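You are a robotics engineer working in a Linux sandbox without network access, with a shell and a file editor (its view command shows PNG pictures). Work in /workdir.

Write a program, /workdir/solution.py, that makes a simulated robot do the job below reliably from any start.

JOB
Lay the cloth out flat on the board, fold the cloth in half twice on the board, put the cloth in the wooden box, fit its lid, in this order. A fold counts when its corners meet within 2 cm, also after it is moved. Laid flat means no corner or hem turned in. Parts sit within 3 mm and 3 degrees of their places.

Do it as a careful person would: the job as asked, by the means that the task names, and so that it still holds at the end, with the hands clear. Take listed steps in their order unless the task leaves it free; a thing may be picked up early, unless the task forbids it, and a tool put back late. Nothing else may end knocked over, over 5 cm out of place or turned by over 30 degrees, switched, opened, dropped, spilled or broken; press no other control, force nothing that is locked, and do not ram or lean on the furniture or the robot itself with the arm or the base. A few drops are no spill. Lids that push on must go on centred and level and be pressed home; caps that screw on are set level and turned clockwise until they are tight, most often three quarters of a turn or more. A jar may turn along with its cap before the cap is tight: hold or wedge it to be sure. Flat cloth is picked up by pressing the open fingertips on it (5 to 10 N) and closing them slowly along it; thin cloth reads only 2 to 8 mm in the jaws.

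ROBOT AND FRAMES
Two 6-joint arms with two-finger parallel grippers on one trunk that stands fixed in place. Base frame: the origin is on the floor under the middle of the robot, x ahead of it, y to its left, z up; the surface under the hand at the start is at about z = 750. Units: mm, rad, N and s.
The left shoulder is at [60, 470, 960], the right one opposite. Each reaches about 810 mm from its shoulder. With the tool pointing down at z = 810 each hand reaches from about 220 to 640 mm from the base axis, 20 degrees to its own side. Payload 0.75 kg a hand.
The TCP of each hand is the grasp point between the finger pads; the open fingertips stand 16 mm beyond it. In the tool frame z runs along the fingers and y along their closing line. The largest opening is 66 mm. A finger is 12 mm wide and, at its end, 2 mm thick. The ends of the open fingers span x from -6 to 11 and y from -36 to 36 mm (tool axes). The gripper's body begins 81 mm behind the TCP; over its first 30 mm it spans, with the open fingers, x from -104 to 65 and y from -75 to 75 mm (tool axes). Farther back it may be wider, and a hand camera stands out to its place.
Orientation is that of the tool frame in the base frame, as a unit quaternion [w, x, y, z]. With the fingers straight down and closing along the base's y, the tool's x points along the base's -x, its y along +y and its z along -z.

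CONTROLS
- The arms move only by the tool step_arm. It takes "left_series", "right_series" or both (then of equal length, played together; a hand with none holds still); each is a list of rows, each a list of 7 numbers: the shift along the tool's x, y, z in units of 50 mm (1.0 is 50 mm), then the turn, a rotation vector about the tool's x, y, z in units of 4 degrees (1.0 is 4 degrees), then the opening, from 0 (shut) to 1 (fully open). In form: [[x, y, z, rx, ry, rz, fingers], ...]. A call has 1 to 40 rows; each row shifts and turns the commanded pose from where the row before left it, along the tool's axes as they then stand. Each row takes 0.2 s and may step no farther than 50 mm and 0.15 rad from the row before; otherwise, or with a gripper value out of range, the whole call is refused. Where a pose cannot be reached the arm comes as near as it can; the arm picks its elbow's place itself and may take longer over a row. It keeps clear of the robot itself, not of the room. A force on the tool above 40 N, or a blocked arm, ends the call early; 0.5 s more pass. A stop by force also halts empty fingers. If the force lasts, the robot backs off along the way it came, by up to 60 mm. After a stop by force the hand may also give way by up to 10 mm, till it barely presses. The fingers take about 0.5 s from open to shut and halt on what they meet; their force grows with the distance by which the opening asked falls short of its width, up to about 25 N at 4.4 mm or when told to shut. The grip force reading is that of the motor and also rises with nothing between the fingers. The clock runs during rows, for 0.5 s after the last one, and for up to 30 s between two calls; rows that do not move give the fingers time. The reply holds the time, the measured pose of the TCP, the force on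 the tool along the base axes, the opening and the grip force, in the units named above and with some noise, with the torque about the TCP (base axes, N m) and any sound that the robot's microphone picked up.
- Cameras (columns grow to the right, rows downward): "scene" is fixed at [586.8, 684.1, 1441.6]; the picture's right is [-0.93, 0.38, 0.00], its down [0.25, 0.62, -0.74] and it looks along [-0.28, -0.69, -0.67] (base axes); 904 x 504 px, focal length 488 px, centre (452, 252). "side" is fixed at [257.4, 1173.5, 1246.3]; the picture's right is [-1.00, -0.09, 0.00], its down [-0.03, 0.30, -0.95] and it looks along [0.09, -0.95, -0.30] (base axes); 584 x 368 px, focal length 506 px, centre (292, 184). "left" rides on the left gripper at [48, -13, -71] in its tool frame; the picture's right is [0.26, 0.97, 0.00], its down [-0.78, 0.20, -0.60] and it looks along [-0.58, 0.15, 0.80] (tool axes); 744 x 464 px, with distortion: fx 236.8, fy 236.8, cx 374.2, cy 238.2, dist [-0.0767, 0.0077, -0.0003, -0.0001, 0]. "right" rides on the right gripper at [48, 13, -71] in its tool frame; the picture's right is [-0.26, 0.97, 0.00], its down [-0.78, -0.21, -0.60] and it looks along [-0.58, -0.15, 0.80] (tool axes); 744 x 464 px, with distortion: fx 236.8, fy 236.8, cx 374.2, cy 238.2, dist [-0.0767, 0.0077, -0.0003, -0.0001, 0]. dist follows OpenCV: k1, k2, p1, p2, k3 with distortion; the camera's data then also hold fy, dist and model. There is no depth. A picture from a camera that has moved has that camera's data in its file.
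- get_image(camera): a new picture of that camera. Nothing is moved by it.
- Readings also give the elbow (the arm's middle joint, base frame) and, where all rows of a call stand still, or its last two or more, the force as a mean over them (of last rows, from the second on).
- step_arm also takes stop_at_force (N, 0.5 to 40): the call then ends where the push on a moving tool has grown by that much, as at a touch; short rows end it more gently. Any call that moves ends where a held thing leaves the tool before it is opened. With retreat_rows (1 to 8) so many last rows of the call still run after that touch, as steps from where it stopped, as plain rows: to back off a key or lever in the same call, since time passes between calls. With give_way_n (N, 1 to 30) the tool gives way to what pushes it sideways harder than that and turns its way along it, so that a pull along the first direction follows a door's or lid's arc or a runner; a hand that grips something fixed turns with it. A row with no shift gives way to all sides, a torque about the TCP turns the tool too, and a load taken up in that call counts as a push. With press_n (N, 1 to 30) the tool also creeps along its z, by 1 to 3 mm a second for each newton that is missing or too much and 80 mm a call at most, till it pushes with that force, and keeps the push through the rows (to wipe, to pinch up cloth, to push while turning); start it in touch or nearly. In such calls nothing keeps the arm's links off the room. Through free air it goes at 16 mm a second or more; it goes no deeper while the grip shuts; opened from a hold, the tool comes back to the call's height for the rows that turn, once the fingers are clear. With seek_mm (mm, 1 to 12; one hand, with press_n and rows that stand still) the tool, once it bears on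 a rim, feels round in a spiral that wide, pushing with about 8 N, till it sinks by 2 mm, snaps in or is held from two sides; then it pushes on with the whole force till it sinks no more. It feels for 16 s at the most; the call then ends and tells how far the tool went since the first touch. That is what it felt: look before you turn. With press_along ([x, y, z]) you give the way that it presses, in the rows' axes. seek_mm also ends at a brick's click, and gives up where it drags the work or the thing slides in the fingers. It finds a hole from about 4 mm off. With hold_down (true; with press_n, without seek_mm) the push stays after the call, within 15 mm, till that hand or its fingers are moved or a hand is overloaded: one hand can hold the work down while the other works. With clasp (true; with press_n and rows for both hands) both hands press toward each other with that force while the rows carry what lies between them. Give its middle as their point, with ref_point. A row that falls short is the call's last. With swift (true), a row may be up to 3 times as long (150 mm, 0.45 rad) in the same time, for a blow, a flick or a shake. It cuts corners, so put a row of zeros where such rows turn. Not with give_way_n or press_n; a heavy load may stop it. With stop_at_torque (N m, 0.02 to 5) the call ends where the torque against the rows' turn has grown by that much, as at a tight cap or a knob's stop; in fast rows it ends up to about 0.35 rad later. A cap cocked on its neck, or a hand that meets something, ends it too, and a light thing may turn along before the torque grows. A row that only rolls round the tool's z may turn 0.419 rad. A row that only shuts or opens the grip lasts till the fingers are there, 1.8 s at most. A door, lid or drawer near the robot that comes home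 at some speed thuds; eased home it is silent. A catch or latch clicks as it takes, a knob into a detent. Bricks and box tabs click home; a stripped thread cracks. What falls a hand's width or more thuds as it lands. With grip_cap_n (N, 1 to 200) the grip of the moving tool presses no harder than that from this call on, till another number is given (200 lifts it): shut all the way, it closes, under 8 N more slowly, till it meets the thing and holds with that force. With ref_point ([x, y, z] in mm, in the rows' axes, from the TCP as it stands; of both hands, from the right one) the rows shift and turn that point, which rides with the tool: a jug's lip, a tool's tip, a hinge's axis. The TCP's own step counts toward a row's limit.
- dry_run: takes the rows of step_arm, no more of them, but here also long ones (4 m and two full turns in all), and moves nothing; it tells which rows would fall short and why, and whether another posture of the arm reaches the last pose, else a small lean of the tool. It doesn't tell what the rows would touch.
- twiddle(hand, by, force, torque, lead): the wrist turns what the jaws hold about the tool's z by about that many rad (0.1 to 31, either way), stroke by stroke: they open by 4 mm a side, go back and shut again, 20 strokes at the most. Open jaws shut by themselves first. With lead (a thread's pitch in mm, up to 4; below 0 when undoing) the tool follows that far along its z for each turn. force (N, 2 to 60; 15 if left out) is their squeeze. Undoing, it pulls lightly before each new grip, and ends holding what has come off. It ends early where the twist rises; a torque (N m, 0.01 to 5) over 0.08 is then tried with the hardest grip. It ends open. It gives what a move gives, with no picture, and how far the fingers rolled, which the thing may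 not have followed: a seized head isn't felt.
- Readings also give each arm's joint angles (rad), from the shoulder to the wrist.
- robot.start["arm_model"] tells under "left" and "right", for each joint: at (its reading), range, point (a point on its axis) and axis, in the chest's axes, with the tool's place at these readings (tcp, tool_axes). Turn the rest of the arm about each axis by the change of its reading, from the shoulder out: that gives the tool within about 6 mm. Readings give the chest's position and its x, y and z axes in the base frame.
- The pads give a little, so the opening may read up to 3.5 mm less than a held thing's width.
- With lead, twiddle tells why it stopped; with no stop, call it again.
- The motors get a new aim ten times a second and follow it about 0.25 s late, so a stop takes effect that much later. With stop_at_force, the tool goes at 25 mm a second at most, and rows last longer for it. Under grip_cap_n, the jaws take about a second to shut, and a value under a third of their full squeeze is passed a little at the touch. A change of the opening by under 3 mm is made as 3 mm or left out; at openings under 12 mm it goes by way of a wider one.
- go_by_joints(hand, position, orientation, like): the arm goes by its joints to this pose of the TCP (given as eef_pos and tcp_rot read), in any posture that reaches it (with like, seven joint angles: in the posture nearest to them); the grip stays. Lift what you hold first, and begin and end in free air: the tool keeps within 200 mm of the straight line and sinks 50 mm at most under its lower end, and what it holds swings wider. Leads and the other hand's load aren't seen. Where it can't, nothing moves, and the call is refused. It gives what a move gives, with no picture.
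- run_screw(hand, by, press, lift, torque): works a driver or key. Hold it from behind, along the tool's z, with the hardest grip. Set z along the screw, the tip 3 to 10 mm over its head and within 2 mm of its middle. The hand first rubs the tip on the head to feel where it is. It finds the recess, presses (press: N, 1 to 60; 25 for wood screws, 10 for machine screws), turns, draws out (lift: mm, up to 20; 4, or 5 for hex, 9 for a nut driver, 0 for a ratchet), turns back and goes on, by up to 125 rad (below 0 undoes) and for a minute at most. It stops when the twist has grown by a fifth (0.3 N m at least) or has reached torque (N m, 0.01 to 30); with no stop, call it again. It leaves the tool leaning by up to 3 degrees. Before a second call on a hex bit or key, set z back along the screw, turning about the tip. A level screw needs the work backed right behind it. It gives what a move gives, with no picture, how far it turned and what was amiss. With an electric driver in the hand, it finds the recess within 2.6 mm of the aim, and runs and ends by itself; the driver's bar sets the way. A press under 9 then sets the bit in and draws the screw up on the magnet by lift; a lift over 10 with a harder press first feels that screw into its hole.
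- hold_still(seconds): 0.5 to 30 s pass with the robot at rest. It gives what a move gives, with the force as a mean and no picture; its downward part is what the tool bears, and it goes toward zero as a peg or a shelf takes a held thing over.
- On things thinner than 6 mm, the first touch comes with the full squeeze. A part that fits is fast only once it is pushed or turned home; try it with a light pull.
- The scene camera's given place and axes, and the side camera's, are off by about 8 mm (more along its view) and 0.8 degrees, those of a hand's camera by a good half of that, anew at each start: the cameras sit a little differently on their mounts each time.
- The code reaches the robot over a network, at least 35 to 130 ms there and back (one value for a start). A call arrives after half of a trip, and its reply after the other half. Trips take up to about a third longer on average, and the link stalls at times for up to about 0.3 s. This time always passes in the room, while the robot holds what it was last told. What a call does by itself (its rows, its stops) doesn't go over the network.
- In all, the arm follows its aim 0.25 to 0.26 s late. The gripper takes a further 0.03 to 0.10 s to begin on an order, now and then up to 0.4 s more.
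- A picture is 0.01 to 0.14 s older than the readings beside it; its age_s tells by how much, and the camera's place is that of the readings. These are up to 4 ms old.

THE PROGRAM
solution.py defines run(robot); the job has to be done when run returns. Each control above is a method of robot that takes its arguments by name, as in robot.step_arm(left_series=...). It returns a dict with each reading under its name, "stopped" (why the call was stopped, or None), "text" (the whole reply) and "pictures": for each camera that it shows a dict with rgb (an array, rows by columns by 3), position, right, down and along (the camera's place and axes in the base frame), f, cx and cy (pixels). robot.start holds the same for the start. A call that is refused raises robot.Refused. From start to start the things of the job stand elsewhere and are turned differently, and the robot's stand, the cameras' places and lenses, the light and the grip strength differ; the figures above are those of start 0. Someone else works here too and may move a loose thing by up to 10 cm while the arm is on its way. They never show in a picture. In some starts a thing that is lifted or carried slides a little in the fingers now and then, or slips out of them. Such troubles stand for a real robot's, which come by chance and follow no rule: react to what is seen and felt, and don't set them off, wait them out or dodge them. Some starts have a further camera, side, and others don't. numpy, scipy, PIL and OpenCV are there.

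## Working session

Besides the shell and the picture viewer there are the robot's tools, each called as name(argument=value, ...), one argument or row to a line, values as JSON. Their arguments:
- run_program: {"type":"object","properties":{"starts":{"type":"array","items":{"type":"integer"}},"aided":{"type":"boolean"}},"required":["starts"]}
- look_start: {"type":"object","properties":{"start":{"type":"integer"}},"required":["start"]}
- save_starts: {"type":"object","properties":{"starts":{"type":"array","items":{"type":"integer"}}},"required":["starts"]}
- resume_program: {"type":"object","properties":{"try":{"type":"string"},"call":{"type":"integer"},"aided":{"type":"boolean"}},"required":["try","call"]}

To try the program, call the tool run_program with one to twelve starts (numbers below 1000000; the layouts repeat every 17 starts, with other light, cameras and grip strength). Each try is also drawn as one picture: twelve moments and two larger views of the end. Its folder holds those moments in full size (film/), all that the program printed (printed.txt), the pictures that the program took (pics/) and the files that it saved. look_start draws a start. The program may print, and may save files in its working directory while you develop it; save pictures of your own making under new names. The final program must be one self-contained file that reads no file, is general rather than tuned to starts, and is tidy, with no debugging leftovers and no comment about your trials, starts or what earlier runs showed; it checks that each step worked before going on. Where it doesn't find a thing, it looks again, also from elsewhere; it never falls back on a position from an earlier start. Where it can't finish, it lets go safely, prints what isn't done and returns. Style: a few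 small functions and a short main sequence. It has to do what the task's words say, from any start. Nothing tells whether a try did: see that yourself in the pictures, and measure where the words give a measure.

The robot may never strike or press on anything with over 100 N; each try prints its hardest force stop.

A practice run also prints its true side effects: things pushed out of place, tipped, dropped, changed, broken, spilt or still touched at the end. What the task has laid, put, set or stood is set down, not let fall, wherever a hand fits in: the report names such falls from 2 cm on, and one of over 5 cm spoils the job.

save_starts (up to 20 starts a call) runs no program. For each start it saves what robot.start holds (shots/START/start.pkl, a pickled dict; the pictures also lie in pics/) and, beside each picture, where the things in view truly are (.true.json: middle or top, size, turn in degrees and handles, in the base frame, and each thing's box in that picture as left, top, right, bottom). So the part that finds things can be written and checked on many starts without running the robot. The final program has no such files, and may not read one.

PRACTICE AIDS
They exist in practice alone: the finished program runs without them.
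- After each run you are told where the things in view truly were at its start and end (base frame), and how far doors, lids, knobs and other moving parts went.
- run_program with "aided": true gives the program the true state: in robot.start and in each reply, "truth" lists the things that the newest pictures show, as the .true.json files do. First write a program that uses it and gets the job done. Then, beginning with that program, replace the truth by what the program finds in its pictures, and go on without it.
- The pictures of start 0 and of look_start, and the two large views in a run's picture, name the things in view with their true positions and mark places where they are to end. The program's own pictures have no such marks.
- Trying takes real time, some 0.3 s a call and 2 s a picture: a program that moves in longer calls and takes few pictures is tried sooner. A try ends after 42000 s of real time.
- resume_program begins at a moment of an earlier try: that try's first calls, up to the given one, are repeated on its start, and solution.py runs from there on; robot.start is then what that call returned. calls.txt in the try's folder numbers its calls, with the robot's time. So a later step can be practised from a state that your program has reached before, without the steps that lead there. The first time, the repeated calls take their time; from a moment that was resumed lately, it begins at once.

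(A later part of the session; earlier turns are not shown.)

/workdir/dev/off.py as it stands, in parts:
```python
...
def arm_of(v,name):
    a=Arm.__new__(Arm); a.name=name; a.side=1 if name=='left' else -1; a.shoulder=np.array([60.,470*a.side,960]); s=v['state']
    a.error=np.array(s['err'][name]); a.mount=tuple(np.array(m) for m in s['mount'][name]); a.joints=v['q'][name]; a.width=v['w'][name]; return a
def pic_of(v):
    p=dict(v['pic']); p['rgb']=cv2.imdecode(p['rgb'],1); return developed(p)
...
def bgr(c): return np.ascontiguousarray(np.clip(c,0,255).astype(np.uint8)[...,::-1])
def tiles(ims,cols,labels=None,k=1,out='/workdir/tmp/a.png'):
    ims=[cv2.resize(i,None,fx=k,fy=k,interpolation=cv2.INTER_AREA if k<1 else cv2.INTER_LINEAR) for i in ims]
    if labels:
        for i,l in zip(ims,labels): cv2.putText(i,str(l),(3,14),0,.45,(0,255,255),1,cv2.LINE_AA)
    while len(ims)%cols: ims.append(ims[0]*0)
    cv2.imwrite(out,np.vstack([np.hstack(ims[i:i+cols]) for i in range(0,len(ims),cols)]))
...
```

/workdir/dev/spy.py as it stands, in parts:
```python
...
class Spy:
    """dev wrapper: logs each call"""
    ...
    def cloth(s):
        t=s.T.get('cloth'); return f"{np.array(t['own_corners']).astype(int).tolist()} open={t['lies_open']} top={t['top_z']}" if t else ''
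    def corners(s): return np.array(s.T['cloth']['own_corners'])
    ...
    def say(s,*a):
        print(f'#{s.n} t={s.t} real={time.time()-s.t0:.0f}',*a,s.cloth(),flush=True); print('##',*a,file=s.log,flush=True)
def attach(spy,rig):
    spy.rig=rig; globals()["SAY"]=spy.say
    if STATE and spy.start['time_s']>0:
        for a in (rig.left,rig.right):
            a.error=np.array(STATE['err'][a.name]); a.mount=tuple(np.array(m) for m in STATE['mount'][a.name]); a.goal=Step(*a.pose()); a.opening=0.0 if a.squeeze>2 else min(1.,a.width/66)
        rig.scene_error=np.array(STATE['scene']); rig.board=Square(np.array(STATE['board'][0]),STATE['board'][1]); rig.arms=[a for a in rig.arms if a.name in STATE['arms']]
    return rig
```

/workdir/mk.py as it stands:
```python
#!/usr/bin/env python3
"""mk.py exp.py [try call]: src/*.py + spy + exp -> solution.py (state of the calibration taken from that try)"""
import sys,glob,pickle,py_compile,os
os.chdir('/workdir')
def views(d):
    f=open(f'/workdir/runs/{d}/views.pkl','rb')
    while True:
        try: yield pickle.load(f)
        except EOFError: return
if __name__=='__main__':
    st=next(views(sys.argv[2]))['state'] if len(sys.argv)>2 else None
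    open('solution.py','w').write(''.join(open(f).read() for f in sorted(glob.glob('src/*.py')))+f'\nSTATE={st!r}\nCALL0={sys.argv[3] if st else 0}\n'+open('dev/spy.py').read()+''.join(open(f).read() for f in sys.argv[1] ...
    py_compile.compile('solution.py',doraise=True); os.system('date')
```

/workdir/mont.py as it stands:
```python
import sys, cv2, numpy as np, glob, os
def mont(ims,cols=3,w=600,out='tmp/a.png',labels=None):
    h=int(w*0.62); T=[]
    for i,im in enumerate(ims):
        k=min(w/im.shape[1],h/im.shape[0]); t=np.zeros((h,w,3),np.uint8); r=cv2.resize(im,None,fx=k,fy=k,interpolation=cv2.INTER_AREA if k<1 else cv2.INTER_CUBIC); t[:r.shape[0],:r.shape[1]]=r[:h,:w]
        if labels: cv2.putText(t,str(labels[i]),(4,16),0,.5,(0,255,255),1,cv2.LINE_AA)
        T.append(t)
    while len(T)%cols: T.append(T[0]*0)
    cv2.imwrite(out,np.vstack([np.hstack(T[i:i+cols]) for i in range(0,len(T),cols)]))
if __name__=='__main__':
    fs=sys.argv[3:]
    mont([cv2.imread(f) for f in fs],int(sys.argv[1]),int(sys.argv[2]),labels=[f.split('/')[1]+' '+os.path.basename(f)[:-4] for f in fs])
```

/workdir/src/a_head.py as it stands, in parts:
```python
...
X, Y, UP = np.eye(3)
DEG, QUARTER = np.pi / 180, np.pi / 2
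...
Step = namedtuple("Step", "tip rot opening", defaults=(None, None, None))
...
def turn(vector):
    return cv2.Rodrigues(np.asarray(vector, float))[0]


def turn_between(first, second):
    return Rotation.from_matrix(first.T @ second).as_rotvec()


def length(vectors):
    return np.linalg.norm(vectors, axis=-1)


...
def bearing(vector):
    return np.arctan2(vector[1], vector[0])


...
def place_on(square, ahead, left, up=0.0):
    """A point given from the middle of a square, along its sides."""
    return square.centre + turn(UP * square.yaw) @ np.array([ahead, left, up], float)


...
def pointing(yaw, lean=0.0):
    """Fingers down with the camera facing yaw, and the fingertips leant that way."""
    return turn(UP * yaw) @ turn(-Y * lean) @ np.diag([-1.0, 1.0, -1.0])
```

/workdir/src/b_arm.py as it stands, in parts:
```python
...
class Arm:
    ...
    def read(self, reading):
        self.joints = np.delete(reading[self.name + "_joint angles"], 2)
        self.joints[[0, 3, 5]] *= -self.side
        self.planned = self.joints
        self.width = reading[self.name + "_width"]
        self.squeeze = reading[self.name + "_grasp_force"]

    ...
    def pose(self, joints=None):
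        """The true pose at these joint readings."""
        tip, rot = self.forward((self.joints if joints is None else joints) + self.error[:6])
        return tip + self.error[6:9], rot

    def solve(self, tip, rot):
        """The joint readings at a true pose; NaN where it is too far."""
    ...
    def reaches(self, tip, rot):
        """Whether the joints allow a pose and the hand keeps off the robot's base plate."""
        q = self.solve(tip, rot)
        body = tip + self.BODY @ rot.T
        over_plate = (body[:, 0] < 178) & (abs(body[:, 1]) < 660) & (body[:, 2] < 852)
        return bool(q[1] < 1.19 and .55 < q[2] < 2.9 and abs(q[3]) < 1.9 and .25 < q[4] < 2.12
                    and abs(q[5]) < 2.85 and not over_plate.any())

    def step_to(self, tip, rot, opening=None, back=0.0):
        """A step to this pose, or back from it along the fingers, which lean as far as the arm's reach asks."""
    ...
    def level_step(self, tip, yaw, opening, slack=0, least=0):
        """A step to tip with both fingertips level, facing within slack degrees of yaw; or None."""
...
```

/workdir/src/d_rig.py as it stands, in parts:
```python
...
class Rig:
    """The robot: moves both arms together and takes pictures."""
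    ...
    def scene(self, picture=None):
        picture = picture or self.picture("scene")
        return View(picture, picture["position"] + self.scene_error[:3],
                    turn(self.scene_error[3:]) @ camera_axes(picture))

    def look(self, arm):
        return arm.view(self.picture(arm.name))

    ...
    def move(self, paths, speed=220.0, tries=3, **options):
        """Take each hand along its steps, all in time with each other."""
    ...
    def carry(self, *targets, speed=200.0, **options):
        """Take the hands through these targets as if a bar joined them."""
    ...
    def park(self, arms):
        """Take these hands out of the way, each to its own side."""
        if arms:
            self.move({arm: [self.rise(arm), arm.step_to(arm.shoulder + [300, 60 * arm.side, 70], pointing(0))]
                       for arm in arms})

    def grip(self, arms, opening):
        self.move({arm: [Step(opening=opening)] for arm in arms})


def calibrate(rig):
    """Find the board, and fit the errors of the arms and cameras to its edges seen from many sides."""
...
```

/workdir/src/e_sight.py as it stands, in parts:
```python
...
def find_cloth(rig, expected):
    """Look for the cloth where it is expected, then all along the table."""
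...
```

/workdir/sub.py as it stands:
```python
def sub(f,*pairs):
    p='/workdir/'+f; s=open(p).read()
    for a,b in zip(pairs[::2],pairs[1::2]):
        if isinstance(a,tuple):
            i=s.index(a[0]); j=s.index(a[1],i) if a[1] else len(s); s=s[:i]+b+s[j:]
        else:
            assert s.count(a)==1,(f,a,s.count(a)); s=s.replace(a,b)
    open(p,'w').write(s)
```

View /workdir/tmp/a.png

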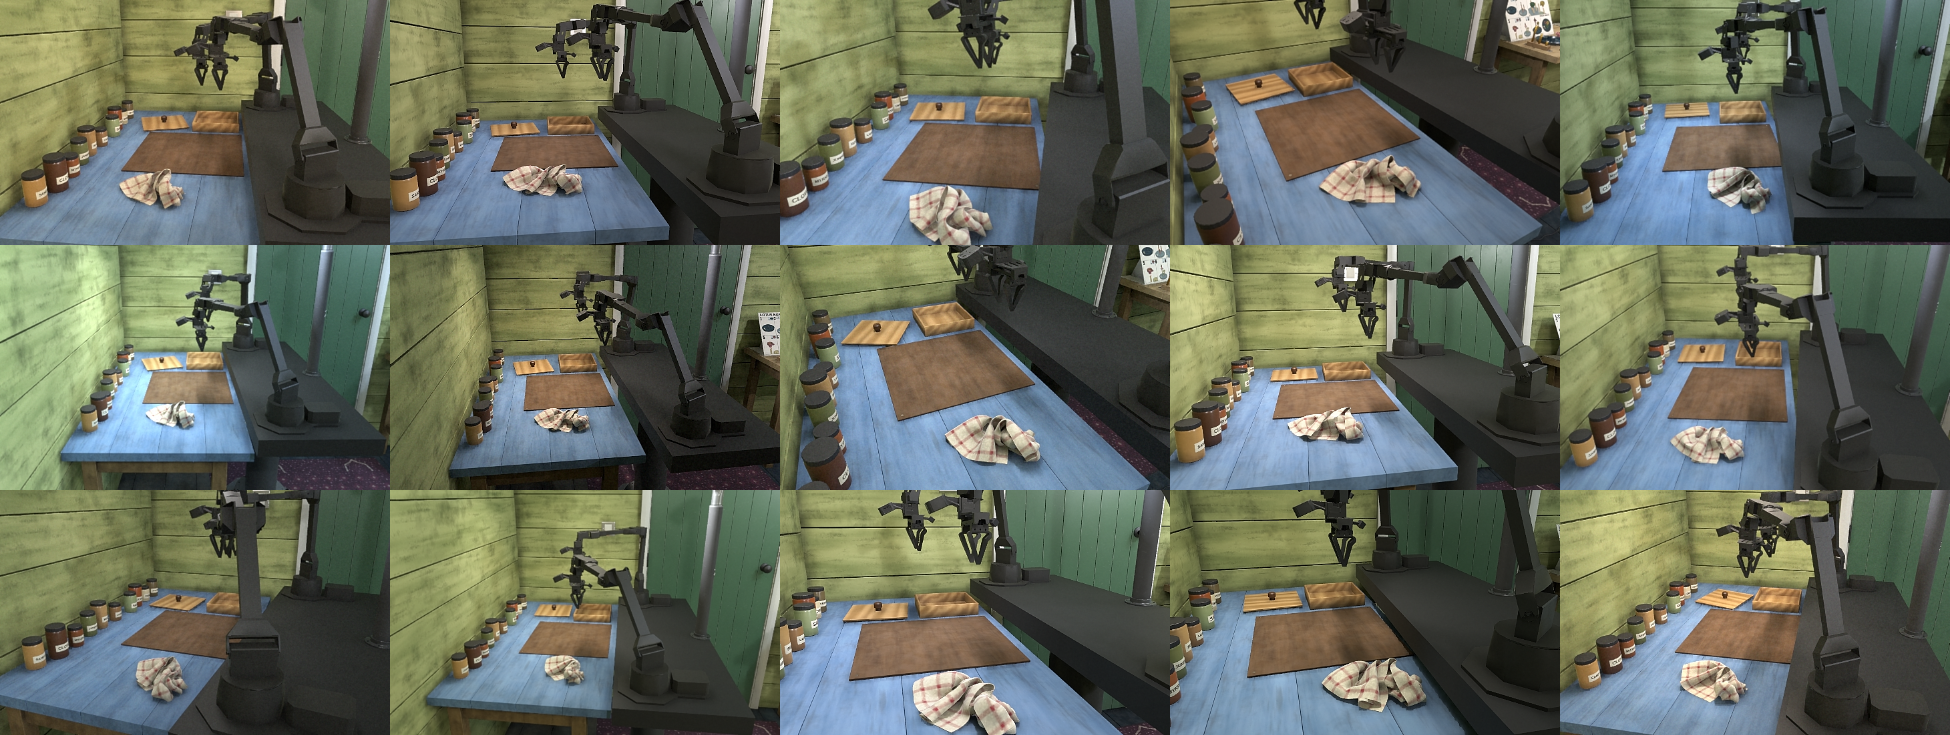

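```bash
cd /workdir && mkdir -p dev/v054 && cp src/*.py dev/v054/ && python3 - <<'E'
from sub import sub
sub('src/b_arm.py','abs(q[3]) < 1.9','abs(q[3]) < 2.9','abs(q[5]) < 2.85','abs(q[5]) < 2.95')
E
cat > dev/air.py <<'E'
P={'h':4,'v':'c'}
def sideways(arm,yaw=90,roll=0,lean=90): return pointing(-arm.side*yaw*DEG,lean*DEG)@turn(-UP*arm.side*roll*DEG)
def truth(rig): return rig.robot.corners()+rig.board.centre-rig.robot.T['board']['top']
def at(z,y=0): return np.array([390.,y,z])
def peek(rig,arm,p,yaws,back=200,up=10,roll=0):
    for yaw in yaws:
        with suppress(Trouble):
            rig.move({arm:[arm.step_to(p+UP*up,sideways(arm,yaw,roll,85),1.0,back),Step()]}); rig.look(arm)
def grab(rig,cloth):
    arm=rig.left; p=cloth.cells.mean(0); hold=arm.level_step(p,bearing(p-arm.shoulder),1.0,40)
    rig.park([rig.right])
    for up in (22,12,4):
        rig.move({arm:[arm.step_to(p+UP*130,hold.rot,1.0),Step(p+UP*70,hold.rot),Step(p+UP*up,hold.rot)]},150)
        rig.move({arm:[Step(opening=0.),Step(),Step()]},grip_cap_n=10); SAY('grab',up,arm.width,arm.squeeze)
        if arm.holding: break
    rig.carry({arm:Step(p+UP*250,hold.rot)})
    rig.move({arm:[arm.step_to(at(1290),sideways(arm,80,0,75))]})
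def take_lowest(rig,upper,arm):
    rig.robot.hold_still(seconds=2); rig.scene()
    c=truth(rig); p=c[c[:,2].argmin()]; SAY('lowest',p)
    peek(rig,arm,p,(70,90,110)); 
    rot=sideways(arm,90); tip=p+UP*22+rot[:,2]*8
    rig.move({arm:[arm.step_to(tip,rot,1.0,b) for b in (200,140,80)]+[Step()]}); rig.look(arm)
    rig.move({arm:[arm.step_to(tip,rot,1.0,b) for b in (40,0)]+[Step()]},100); rig.look(arm)
    rig.move({arm:[Step(opening=0.),Step(),Step()]},grip_cap_n=10); SAY('took',arm.width,arm.squeeze,arm.pose()[0],truth(rig)[c[:,2].argmin()]-arm.pose()[0]); rig.look(arm)
    span=min(length(upper.goal.tip-arm.goal.tip)-50,300)
    rig.move({a:[a.step_to(at(1080+k*np.cos(t)*span/2,a.side*np.sin(t)*span/2),r) for t,r in zip((.8,1.57),rots)] for a,k,rots in ((upper,1,[upper.goal.rot]*2),(arm,-1,[sideways(arm,90,45),sideways(arm,90,120)]))},150)
    rig.scene(); rig.grip([upper],1.0)
    rig.move({upper:[upper.step_to(upper.goal.tip+Y*upper.side*100,upper.goal.rot),upper.step_to(at(1050,upper.side*220),sideways(upper))],arm:[arm.step_to(at(1180,arm.side*100),sideways(arm,90,180)),arm.step_to(at(1290),sideways(arm,90,180))]},150)
    rig.robot.hold_still(seconds=2); rig.scene(); SAY('hung',arm.width,(truth(rig)-arm.pose()[0]).round().tolist())
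def study(rig,upper,arm):
    for yaw in (55,90,115):
        with suppress(Trouble):
            rig.move({arm:[arm.step_to(at(1080)-X*20,sideways(arm,yaw+8,90,85),1.0,250),Step()]}); rig.look(arm)
E
cat > dev/e23.py <<'E'
def run(robot):
    spy=Spy(robot); rig=attach(spy,Rig(spy))
    try:
        calibrate(rig); grab(rig,find_cloth(rig,place_on(rig.board,0,300)))
        take_lowest(rig,rig.left,rig.right); study(rig,rig.right,rig.left)
        take_lowest(rig,rig.right,rig.left); study(rig,rig.left,rig.right)
    except Exception: import traceback; spy.say(traceback.format_exc()[-700:])
    print(' '*3000)
E
python3 - <<'E'
exec(open('/workdir/dev/off.py').read()); exec(open('/workdir/dev/air.py').read())
v=next(mk.views('055_start12'))
for n in ('right','left'):
  a=arm_of(v,n); print(a.error[:6]/DEG)
  def t(tag,*k):
    try: s=a.step_to(*k); print(n,tag,(a.solve(*s[:2])/DEG).round(),round(length(turn_between(s.rot,k[1]))/DEG))
    except Trouble: print(n,tag,'no')
  for yaw in (70,90,110): t(('peek',yaw),at(890),sideways(a,yaw,0,85),1,200)
  for b in (200,80,0): t(('app',b),at(890),sideways(a),1,b)
  t('top',at(1290),sideways(a,90,180)); t('mid',at(1080,a.side*150),sideways(a,90,120))
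  for yaw in (55,90,115): t(('study',yaw),at(1080),sideways(a,yaw+8,90,85),1,250)
E
./mk.py dev/air.py+dev/e23.py
```

```text
[ 1.6  0.9 -0.2 -4.   0.   0.5]
right ('peek', 70) [  22.   14.  150.  135.   72. -169.] 3
right ('peek', 90) [   8.   29.  123.  100.   81. -153.] 0
right ('peek', 110) [   8.   46.   85.   83.   94. -133.] 0
right ('app', 200) [   8.   36.  121.  103.   87. -159.] 0
right ('app', 80) [  26.   39.  113.  119.   78. -155.] 0
right ('app', 0) [  36.   43.  102.  126.   70. -152.] 0
right top [ 36.  12.  68.  87.  53. 101.] 0
right mid [ 16.   8. 116. 104.  76.  -7.] 0
right ('study', 55) [ 23. -39. 151. 113.  41. -29.] 0
right ('study', 90) [ -0.  12. 101.  87.  94. -25.] 0
right ('study', 115) no
[ 1.2 -0.6  0.6 -2.8  2.6 -1.1]
left ('peek', 70) [ -25.   13.  152. -129.   69.  169.] 3
left ('peek', 90) [-11.  29. 125. -94.  79. 154.] 0
left ('peek', 110) [-11.  45.  88. -77.  91. 135.] 0
left ('app', 200) [-11.  35. 123. -96.  84. 160.] 0
left ('app', 80) [ -29.   38.  114. -113.   75.  157.] 0
left ('app', 0) [ -39.   43.  104. -120.   67.  153.] 0
left top [ -39.   12.   69.  -80.   50. -101.] 0
left mid [-19.   7. 117. -97.  73.   6.] 0
left ('study', 55) [ -27.  -41.  151. -104.   36.   26.] 0
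left ('study', 90) [ -3.  11. 102. -80.  91.  25.] 0
left ('study', 115) [ -9.  56.  32. -87. 112.   7.] 9
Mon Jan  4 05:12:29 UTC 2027
```

```bash
cd /workdir && python3 - <<'E'
from sub import sub
sub('dev/air.py','at(1290),sideways(arm,80,0,75)','at(1335,60),sideways(arm,80,0,75)','at(1290),sideways(arm,90,180)','at(1335,60*arm.side),sideways(arm,90,180)','at(1080)-X*20','at(1110,60*upper.side)')
E
./mk.py dev/air.py+dev/e23.py
```

```text
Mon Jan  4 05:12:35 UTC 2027
```

run_program(
  starts=[0,1,2,5,6,12],
  aided=true,
)

```text
start 0: the program ran to its end; ended at 131 s after 77 calls; force stops 0; side effects: paste cloth is still touched; picture: runs/056_start0/film.png
truly, at the start (base frame, mm): cloth middle [456.0, 279.0, 765.0], its own corners [[426.0, 346.0, 745.0], [372.0, 281.0, 751.0], [552.0, 269.0, 745.0], [464.0, 349.0, 746.0]], 23% lying open; board top [398.0, -69.0, 750.0], turned -91.0 degrees; cloth box top [301.0, -417.0, 750.0], turned -91.0 degrees; wooden lid middle [562.0, -417.0, 766.0], turned -73.0 degrees; wooden box middle [301.0, -417.0, 767.0], turned -91.0 degrees
truly, at the end (base frame, mm): cloth middle [389.0, 47.0, 1181.0], its own corners [[396.0, 99.0, 1041.0], [336.0, 88.0, 1051.0], [386.0, 78.0, 1353.0], [386.0, 73.0, 1347.0]], 12% lying open; board top [398.0, -69.0, 750.0], turned -91.0 degrees; cloth box top [301.0, -417.0, 750.0], turned -91.0 degrees; wooden lid middle [562.0, -417.0, 766.0], turned -73.0 degrees

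start 1: the program ran to its end; ended at 132 s after 77 calls; force stops 0; side effects: paste cloth is still touched; picture: runs/056_start1/film.png
truly, at the start (base frame, mm): cloth middle [465.0, 190.0, 755.0], its own corners [[426.0, 253.0, 739.0], [370.0, 185.0, 748.0], [577.0, 173.0, 739.0], [466.0, 266.0, 740.0]], 26% lying open; board top [434.0, -149.0, 744.0], turned -91.0 degrees; cloth box top [337.0, -497.0, 744.0], turned -91.0 degrees; wooden lid middle [604.0, -496.0, 760.0], turned 99.0 degrees; wooden box middle [337.0, -497.0, 760.0], turned -91.0 degrees
truly, at the end (base frame, mm): cloth middle [390.0, 56.0, 1120.0], its own corners [[406.0, 45.0, 1054.0], [348.0, 38.0, 913.0], [428.0, 99.0, 1060.0], [386.0, 60.0, 1352.0]], 15% lying open; board top [434.0, -149.0, 744.0], turned -91.0 degrees; cloth box top [337.0, -497.0, 744.0], turned -91.0 degrees; wooden lid middle [604.0, -496.0, 760.0], turned 99.0 degrees

start 2: the program ran to its end; ended at 134 s after 77 calls; force stops 0; side effects: paste cloth is still touched; picture: runs/056_start2/film.png
truly, at the start (base frame, mm): cloth middle [427.0, 351.0, 755.0], its own corners [[405.0, 417.0, 734.0], [342.0, 364.0, 741.0], [535.0, 308.0, 734.0], [442.0, 409.0, 734.0]], 22% lying open; board top [421.0, -32.0, 739.0], turned -91.0 degrees; cloth box top [324.0, -381.0, 739.0], turned -91.0 degrees; wooden lid middle [600.0, -383.0, 755.0], turned -117.0 degrees; wooden box middle [324.0, -381.0, 755.0], turned -91.0 degrees
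truly, at the end (base frame, mm): cloth middle [390.0, 50.0, 1116.0], its own corners [[411.0, 66.0, 1058.0], [378.0, 52.0, 908.0], [349.0, 31.0, 1037.0], [377.0, 45.0, 1347.0]], 15% lying open; board top [421.0, -32.0, 739.0], turned -91.0 degrees; cloth box top [324.0, -381.0, 739.0], turned -91.0 degrees; wooden lid middle [600.0, -383.0, 755.0], turned -117.0 degrees; wooden box middle [324.0, -381.0, 755.0], turned -91.0 degrees

start 5: the program ran to its end; ended at 108 s after 61 calls; force stops 3, the hardest at 44 N; side effects: none; picture: runs/056_start5/film.png
truly, at the start (base frame, mm): cloth middle [425.0, 282.0, 755.0], its own corners [[371.0, 321.0, 740.0], [341.0, 250.0, 742.0], [534.0, 302.0, 740.0], [398.0, 356.0, 741.0]], 24% lying open; board top [431.0, -74.0, 745.0], turned -85.0 degrees; cloth box top [370.0, -430.0, 745.0], turned -85.0 degrees; wooden lid middle [656.0, -426.0, 761.0], turned 100.0 degrees; wooden box middle [370.0, -430.0, 761.0], turned -85.0 degrees
truly, at the end (base frame, mm): cloth middle [401.0, 112.0, 762.0], its own corners [[298.0, 87.0, 751.0], [433.0, 48.0, 745.0], [407.0, 136.0, 740.0], [309.0, 139.0, 745.0]], 23% lying open; board top [431.0, -74.0, 745.0], turned -85.0 degrees; cloth box top [370.0, -430.0, 745.0], turned -85.0 degrees; wooden lid middle [656.0, -426.0, 761.0], turned 100.0 degrees; clove jar middle [765.0, 305.0, 794.0], turned -90.0 degrees; sandal jar middle [776.0, 392.0, 786.0], turned -85.0 degrees; myrrh jar middle [773.0, 211.0, 777.0], turned -105.0 degrees

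start 6: the program ran to its end; ended at 132 s after 77 calls; force stops 0; side effects: paste cloth is still touched; picture: runs/056_start6/film.png
truly, at the start (base frame, mm): cloth middle [356.0, 301.0, 768.0], its own corners [[333.0, 369.0, 747.0], [271.0, 315.0, 758.0], [458.0, 265.0, 748.0], [373.0, 369.0, 750.0]], 23% lying open; board top [438.0, -94.0, 752.0], turned -84.0 degrees; cloth box top [384.0, -452.0, 752.0], turned -84.0 degrees; wooden lid middle [663.0, -409.0, 768.0], turned -90.0 degrees; wooden box middle [384.0, -452.0, 769.0], turned -84.0 degrees
truly, at the end (base frame, mm): cloth middle [387.0, 66.0, 1103.0], its own corners [[402.0, 51.0, 1044.0], [331.0, 72.0, 897.0], [449.0, 98.0, 1042.0], [388.0, 60.0, 1341.0]], 16% lying open; board top [438.0, -94.0, 752.0], turned -84.0 degrees; cloth box top [384.0, -452.0, 752.0], turned -84.0 degrees; wooden lid middle [663.0, -409.0, 768.0], turned -90.0 degrees

start 12: the program ran to its end; ended at 130 s after 77 calls; force stops 0; side effects: paste cloth is still touched; picture: runs/056_start12/film.png
truly, at the start (base frame, mm): cloth middle [323.0, 285.0, 763.0], its own corners [[262.0, 338.0, 743.0], [244.0, 256.0, 755.0], [429.0, 312.0, 743.0], [314.0, 359.0, 743.0]], 22% lying open; board top [395.0, -81.0, 748.0], turned -85.0 degrees; cloth box top [337.0, -438.0, 748.0], turned -85.0 degrees; wooden lid middle [592.0, -428.0, 764.0], turned 179.0 degrees; wooden box middle [337.0, -438.0, 765.0], turned -85.0 degrees
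truly, at the end (base frame, mm): cloth middle [393.0, 61.0, 1127.0], its own corners [[363.0, 142.0, 1055.0], [333.0, 79.0, 928.0], [441.0, 76.0, 1071.0], [391.0, 76.0, 1360.0]], 16% lying open; board top [395.0, -81.0, 748.0], turned -85.0 degrees; cloth box top [337.0, -438.0, 748.0], turned -85.0 degrees; wooden lid middle [592.0, -428.0, 764.0], turned 179.0 degrees
```

```bash
cd /workdir && for s in 0 1 2 5 6 12; do echo == $s; grep -v lowest runs/056_start$s/printed.txt | sed -E 's/ \[\[[0-9]+, .*open.*//; s/real=[0-9]+//; s/\.0//g' | grep -v "^ *$" | cut -c1-170 | tail -7; done; python3 - <<'E'
exec(open('/workdir/dev/off.py').read())
V=[(s,v) for s in (1,2,6,12) for v in mk.views(f'056_start{s}') if 'study' in v['where']]
tiles([np.ascontiguousarray(np.rot90(bgr(pic_of(v)['rgb'])[:260,60:700],1 if v['cam']=='left' else -1)) for s,v in V],8,[f"{s} {v['n']}" for s,v in V],.85)
E
```

```text
== 0
#24 t=41.3  grab 22 2.1 10.4
#40 t=69.4  took 3.6 10.3 [ 376.2   12.4 1109.4] [ -2.7  -5.7 -22.4]
#48 t=82.3  hung 3.3 [[-0, -6, 21], [-5, 5, 17], [-21, 49, -294], [-20, 47, -280]]
#65 t=108.4  took 2.7 10.7 [ 371.2  -21.6 1058.8] [ -1.7  11.3 -17.9]
#73 t=124.8  hung 2.7 [[6, 34, -293], [-54, 23, -283], [-4, 13, 19], [-4, 8, 13]]
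== 1
#24 t=39.6  grab 22 2.7 11.7
#40 t=68.7  took 1.9 10.7 [ 389.8   31.6 1100. ] [  0.6  -7.5 -20.9]
#48 t=81.7  hung 1.9 [[-6, -15, -269], [3, -6, 17], [-46, 14, -286], [27, 36, -418]]
#65 t=108.3  took 1.9 10.8 [417.8 -33.3 939.6] [  4.7  -0.6 -24.4]
#73 t=124.9  hung 1.9 [[19, -13, -276], [-40, -23, -416], [38, 43, -269], [-3, 1, 22]]
== 2
#24 t=40.6  grab 22 3.4 12
#40 t=69.3  took 1.9 11.2 [ 400.3   33.7 1096. ] [  0.5  -8.6 -20. ]
#48 t=82.3  hung 1.9 [[-38, 48, -269], [1, -7, 17], [72, -4, -285], [-12, 23, -421]]
#65 t=109.8  took 1.9 12.3 [393.2 -49.4 932.9] [ -2.4 -18.5 -19.9]
#73 t=126.3  hung 1.9 [[22, 11, -274], [-12, -4, -425], [-43, -20, -295], [-15, -13, 14]]
== 5
  File "solution.py", line 1203, in run
    ~~~~~~~~~~~^^^^^^^^^^^^^^^^^^^^^^^^
    rig.move({arm:[arm.step_to(tip,rot,1,b) for b in (200,140,80)]+[Step()]}); rig.look(arm)
    ~~~~~~~~^^^^^^^^^^^^^^^^^^^^^^^^^^^^^^^^^^^^^^^^^^^^^^^^^^^^^^^^^^^^^^^^^^^
  File "solution.py", line 410, in move
    raise Trouble(stopped)
<run_path>.Trouble: stopped in row 5 (left hand): the force on the tool passed its limit at 41 N (the readings are from after the stop); the commanded pose is now the mea
== 6
#24 t=42.6  grab 22 2.3 11.1
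#40 t=71  took 2 10.5 [ 365.3    4.3 1082.7] [  1.8  -1.4 -20.3]
#48 t=84  hung 2 [[17, -10, -272], [-4, -3, 31], [-43, 5, -267], [29, 19, -409]]
#65 t=109.8  took 1.6 11.7 [426.4 -51.  946.7] [ -0.3  -0.1 -13.3]
#73 t=126.1  hung 1.6 [[15, -10, -285], [-55, 11, -432], [63, 35, -288], [3, -0, 12]]
== 12
#24 t=39.9  grab 22 5.6 11.4
#40 t=68.4  took 1.9 10.3 [ 366.4   44.  1092.2] [  2.1  -8.1 -22. ]
#48 t=81.2  hung 1.9 [[-38, -35, -272], [-1, -6, 17], [-35, 18, -285], [33, 18, -424]]
#65 t=107.3  took 1.9 10.5 [427.6 -51.7 933.8] [  3.9   9.6 -24.5]
#73 t=123.5  hung 1.9 [[-32, 83, -280], [-62, 20, -407], [46, 18, -263], [-5, 17, 26]]
```

View /workdir/tmp/a.png

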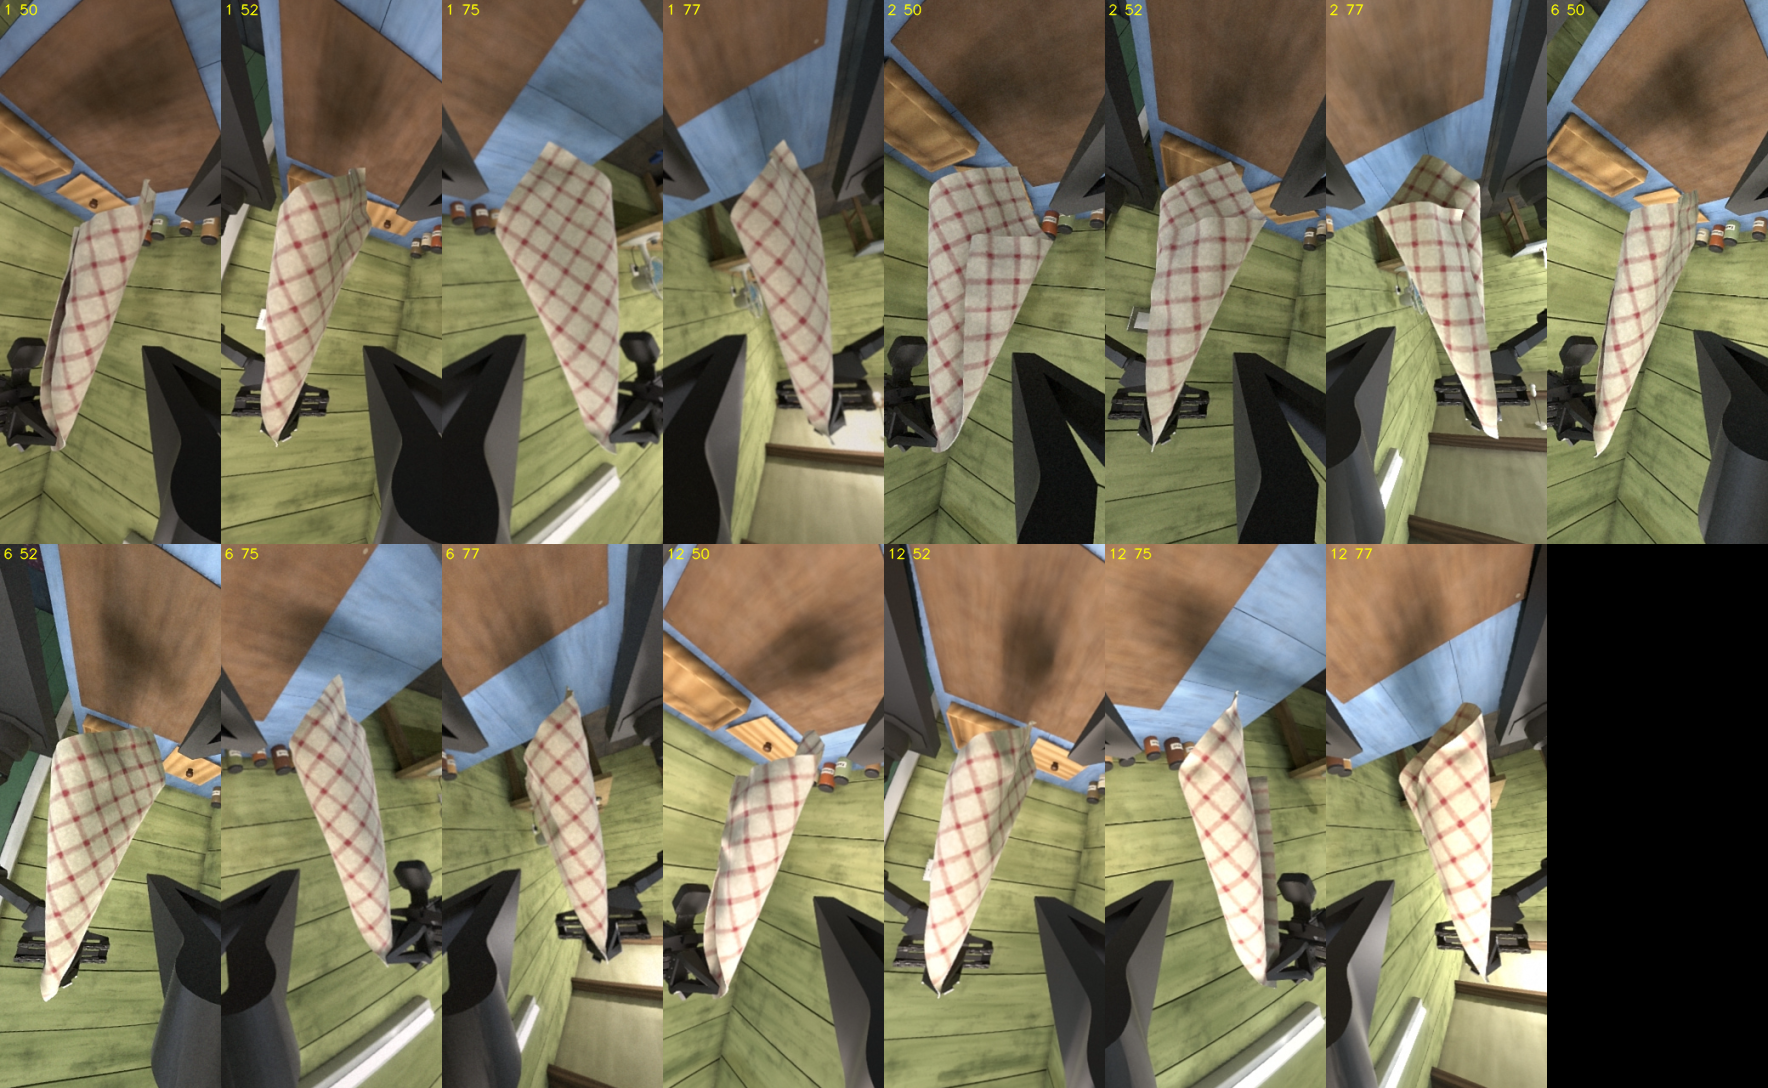

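```bash
cd /workdir; ./lg 056_start5 36 61 c | cut -c1-210 | grep -v pic | tail -32; python3 - <<'E'
exec(open('/workdir/dev/off.py').read())
V=[(s,v) for s in (0,1,12) for v in mk.views(f'056_start{s}') if 'peek' in v['where']]
tiles([bgr(pic_of(v)['rgb'])[:330,130:610][::-1,::-1].copy() for s,v in V],6,[f"{s} {v['n']}" for s,v in V],.66)
E
```

```text
## hung 0.0 [[-93.0, 143.0, -585.0], [42.0, 104.0, -591.0], [16.0, 192.0, -596.0], [-82.0, 195.0, -591.0]]
49 study t=87.5 
 l [277.7 161.5 1128.6] e=[0.7 -0.4 -3.2] F=[4.4, -2.2, 1.3] w=65.6 g=0.1 lean=-0
51 study t=89.7 
 l [424.8 187.2 1130.2] e=[0.1 0.5 -1.6] F=[-6.7, 0.7, -0.9] w=65.6 g=0.0 lean=-0
53 hold_still take_lowest t=92.4 
## lowest [407.2 133. 736.1]
55 take_lowest/peek t=100.4 stopped in row 37 (left hand): the force on the tool passed its limit at 42 N (the readings are from after the stop); the commanded pose is now the measured one
 l [371.9 318.7 793.7] e=[32.8 -1.6 30.1] F=[-1.7, -0.8, 1.2] w=65.6 g=0.0 lean=63
56 go_by_joints take_lowest/peek/anchor t=101.2 
 l [372.9 318.9 794.1] e=[1.1 0.2 0.4] F=[-2.9, -0.1, -4.7] w=65.6 g=0.0 lean=63
57 take_lowest/peek t=103.1 stopped in row 7 (left hand): the arm was blocked (hand on something outside); the commanded pose is now the measured one
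 l [367.3 315.8 798.5] e=[-40.6 -15.7 27.8] F=[0.9, -0.8, 1.7] w=65.6 g=0.1 lean=42
58 go_by_joints take_lowest/peek/anchor t=103.9 
 l [367.6 315.8 798.6] e=[0.3 0.1 0.1] F=[-2.4, 0.2, -3.5] w=65.6 g=0.1 lean=42
59 take_lowest/peek t=105.2 stopped in row 4 (left hand): the force on the tool passed its limit at 44 N (the readings are from after the stop); the commanded pose is now the measured one
 l [368.3 313.4 806.2] e=[-107.8 -6.1 38.4] F=[-0.5, -0.2, 5.4] w=65.6 g=0.1 lean=36
60 go_by_joints take_lowest/anchor t=106.1 
 l [368.3 313.4 805.9] e=[0.1 -0. -0.3] F=[-2.9, -0.1, -3.5] w=65.6 g=0.0 lean=36
61 take_lowest t=107.5 stopped in row 5 (left hand): the force on the tool passed its limit at 41 N (the readings are from after the stop); the commanded pose is now the measured one
 l [362.4 311.8 809.2] e=[-45.1 107. 45.2] F=[0.0, 0.3, 5.1] w=65.6 g=0.1 lean=30
## Traceback (most recent call last):
 File "solution.py", line 1203, in run
 take_lowest(rig,rig.right,rig.left); study(rig,rig.left,rig.right)
 ~~~~~~~~~~~^^^^^^^^^^^^^^^^^^^^^^^^
 File "solution.py", line 1186, in take_lowest
 rig.move({arm:[arm.step_to(tip,rot,1.0,b) for b in (200,140,80)]+[Step()]}); rig.look(arm)
 ~~~~~~~~^^^^^^^^^^^^^^^^^^^^^^^^^^^^^^^^^^^^^^^^^^^^^^^^^^^^^^^^^^^^^^^^^^^
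 File "solution.py", line 410, in move
 raise Trouble(stopped)
<run_path>.Trouble: stopped in row 5 (left hand): the force on the tool passed its limit at 41 N (the readings are from after the stop); the commanded pose is now the measured one
```

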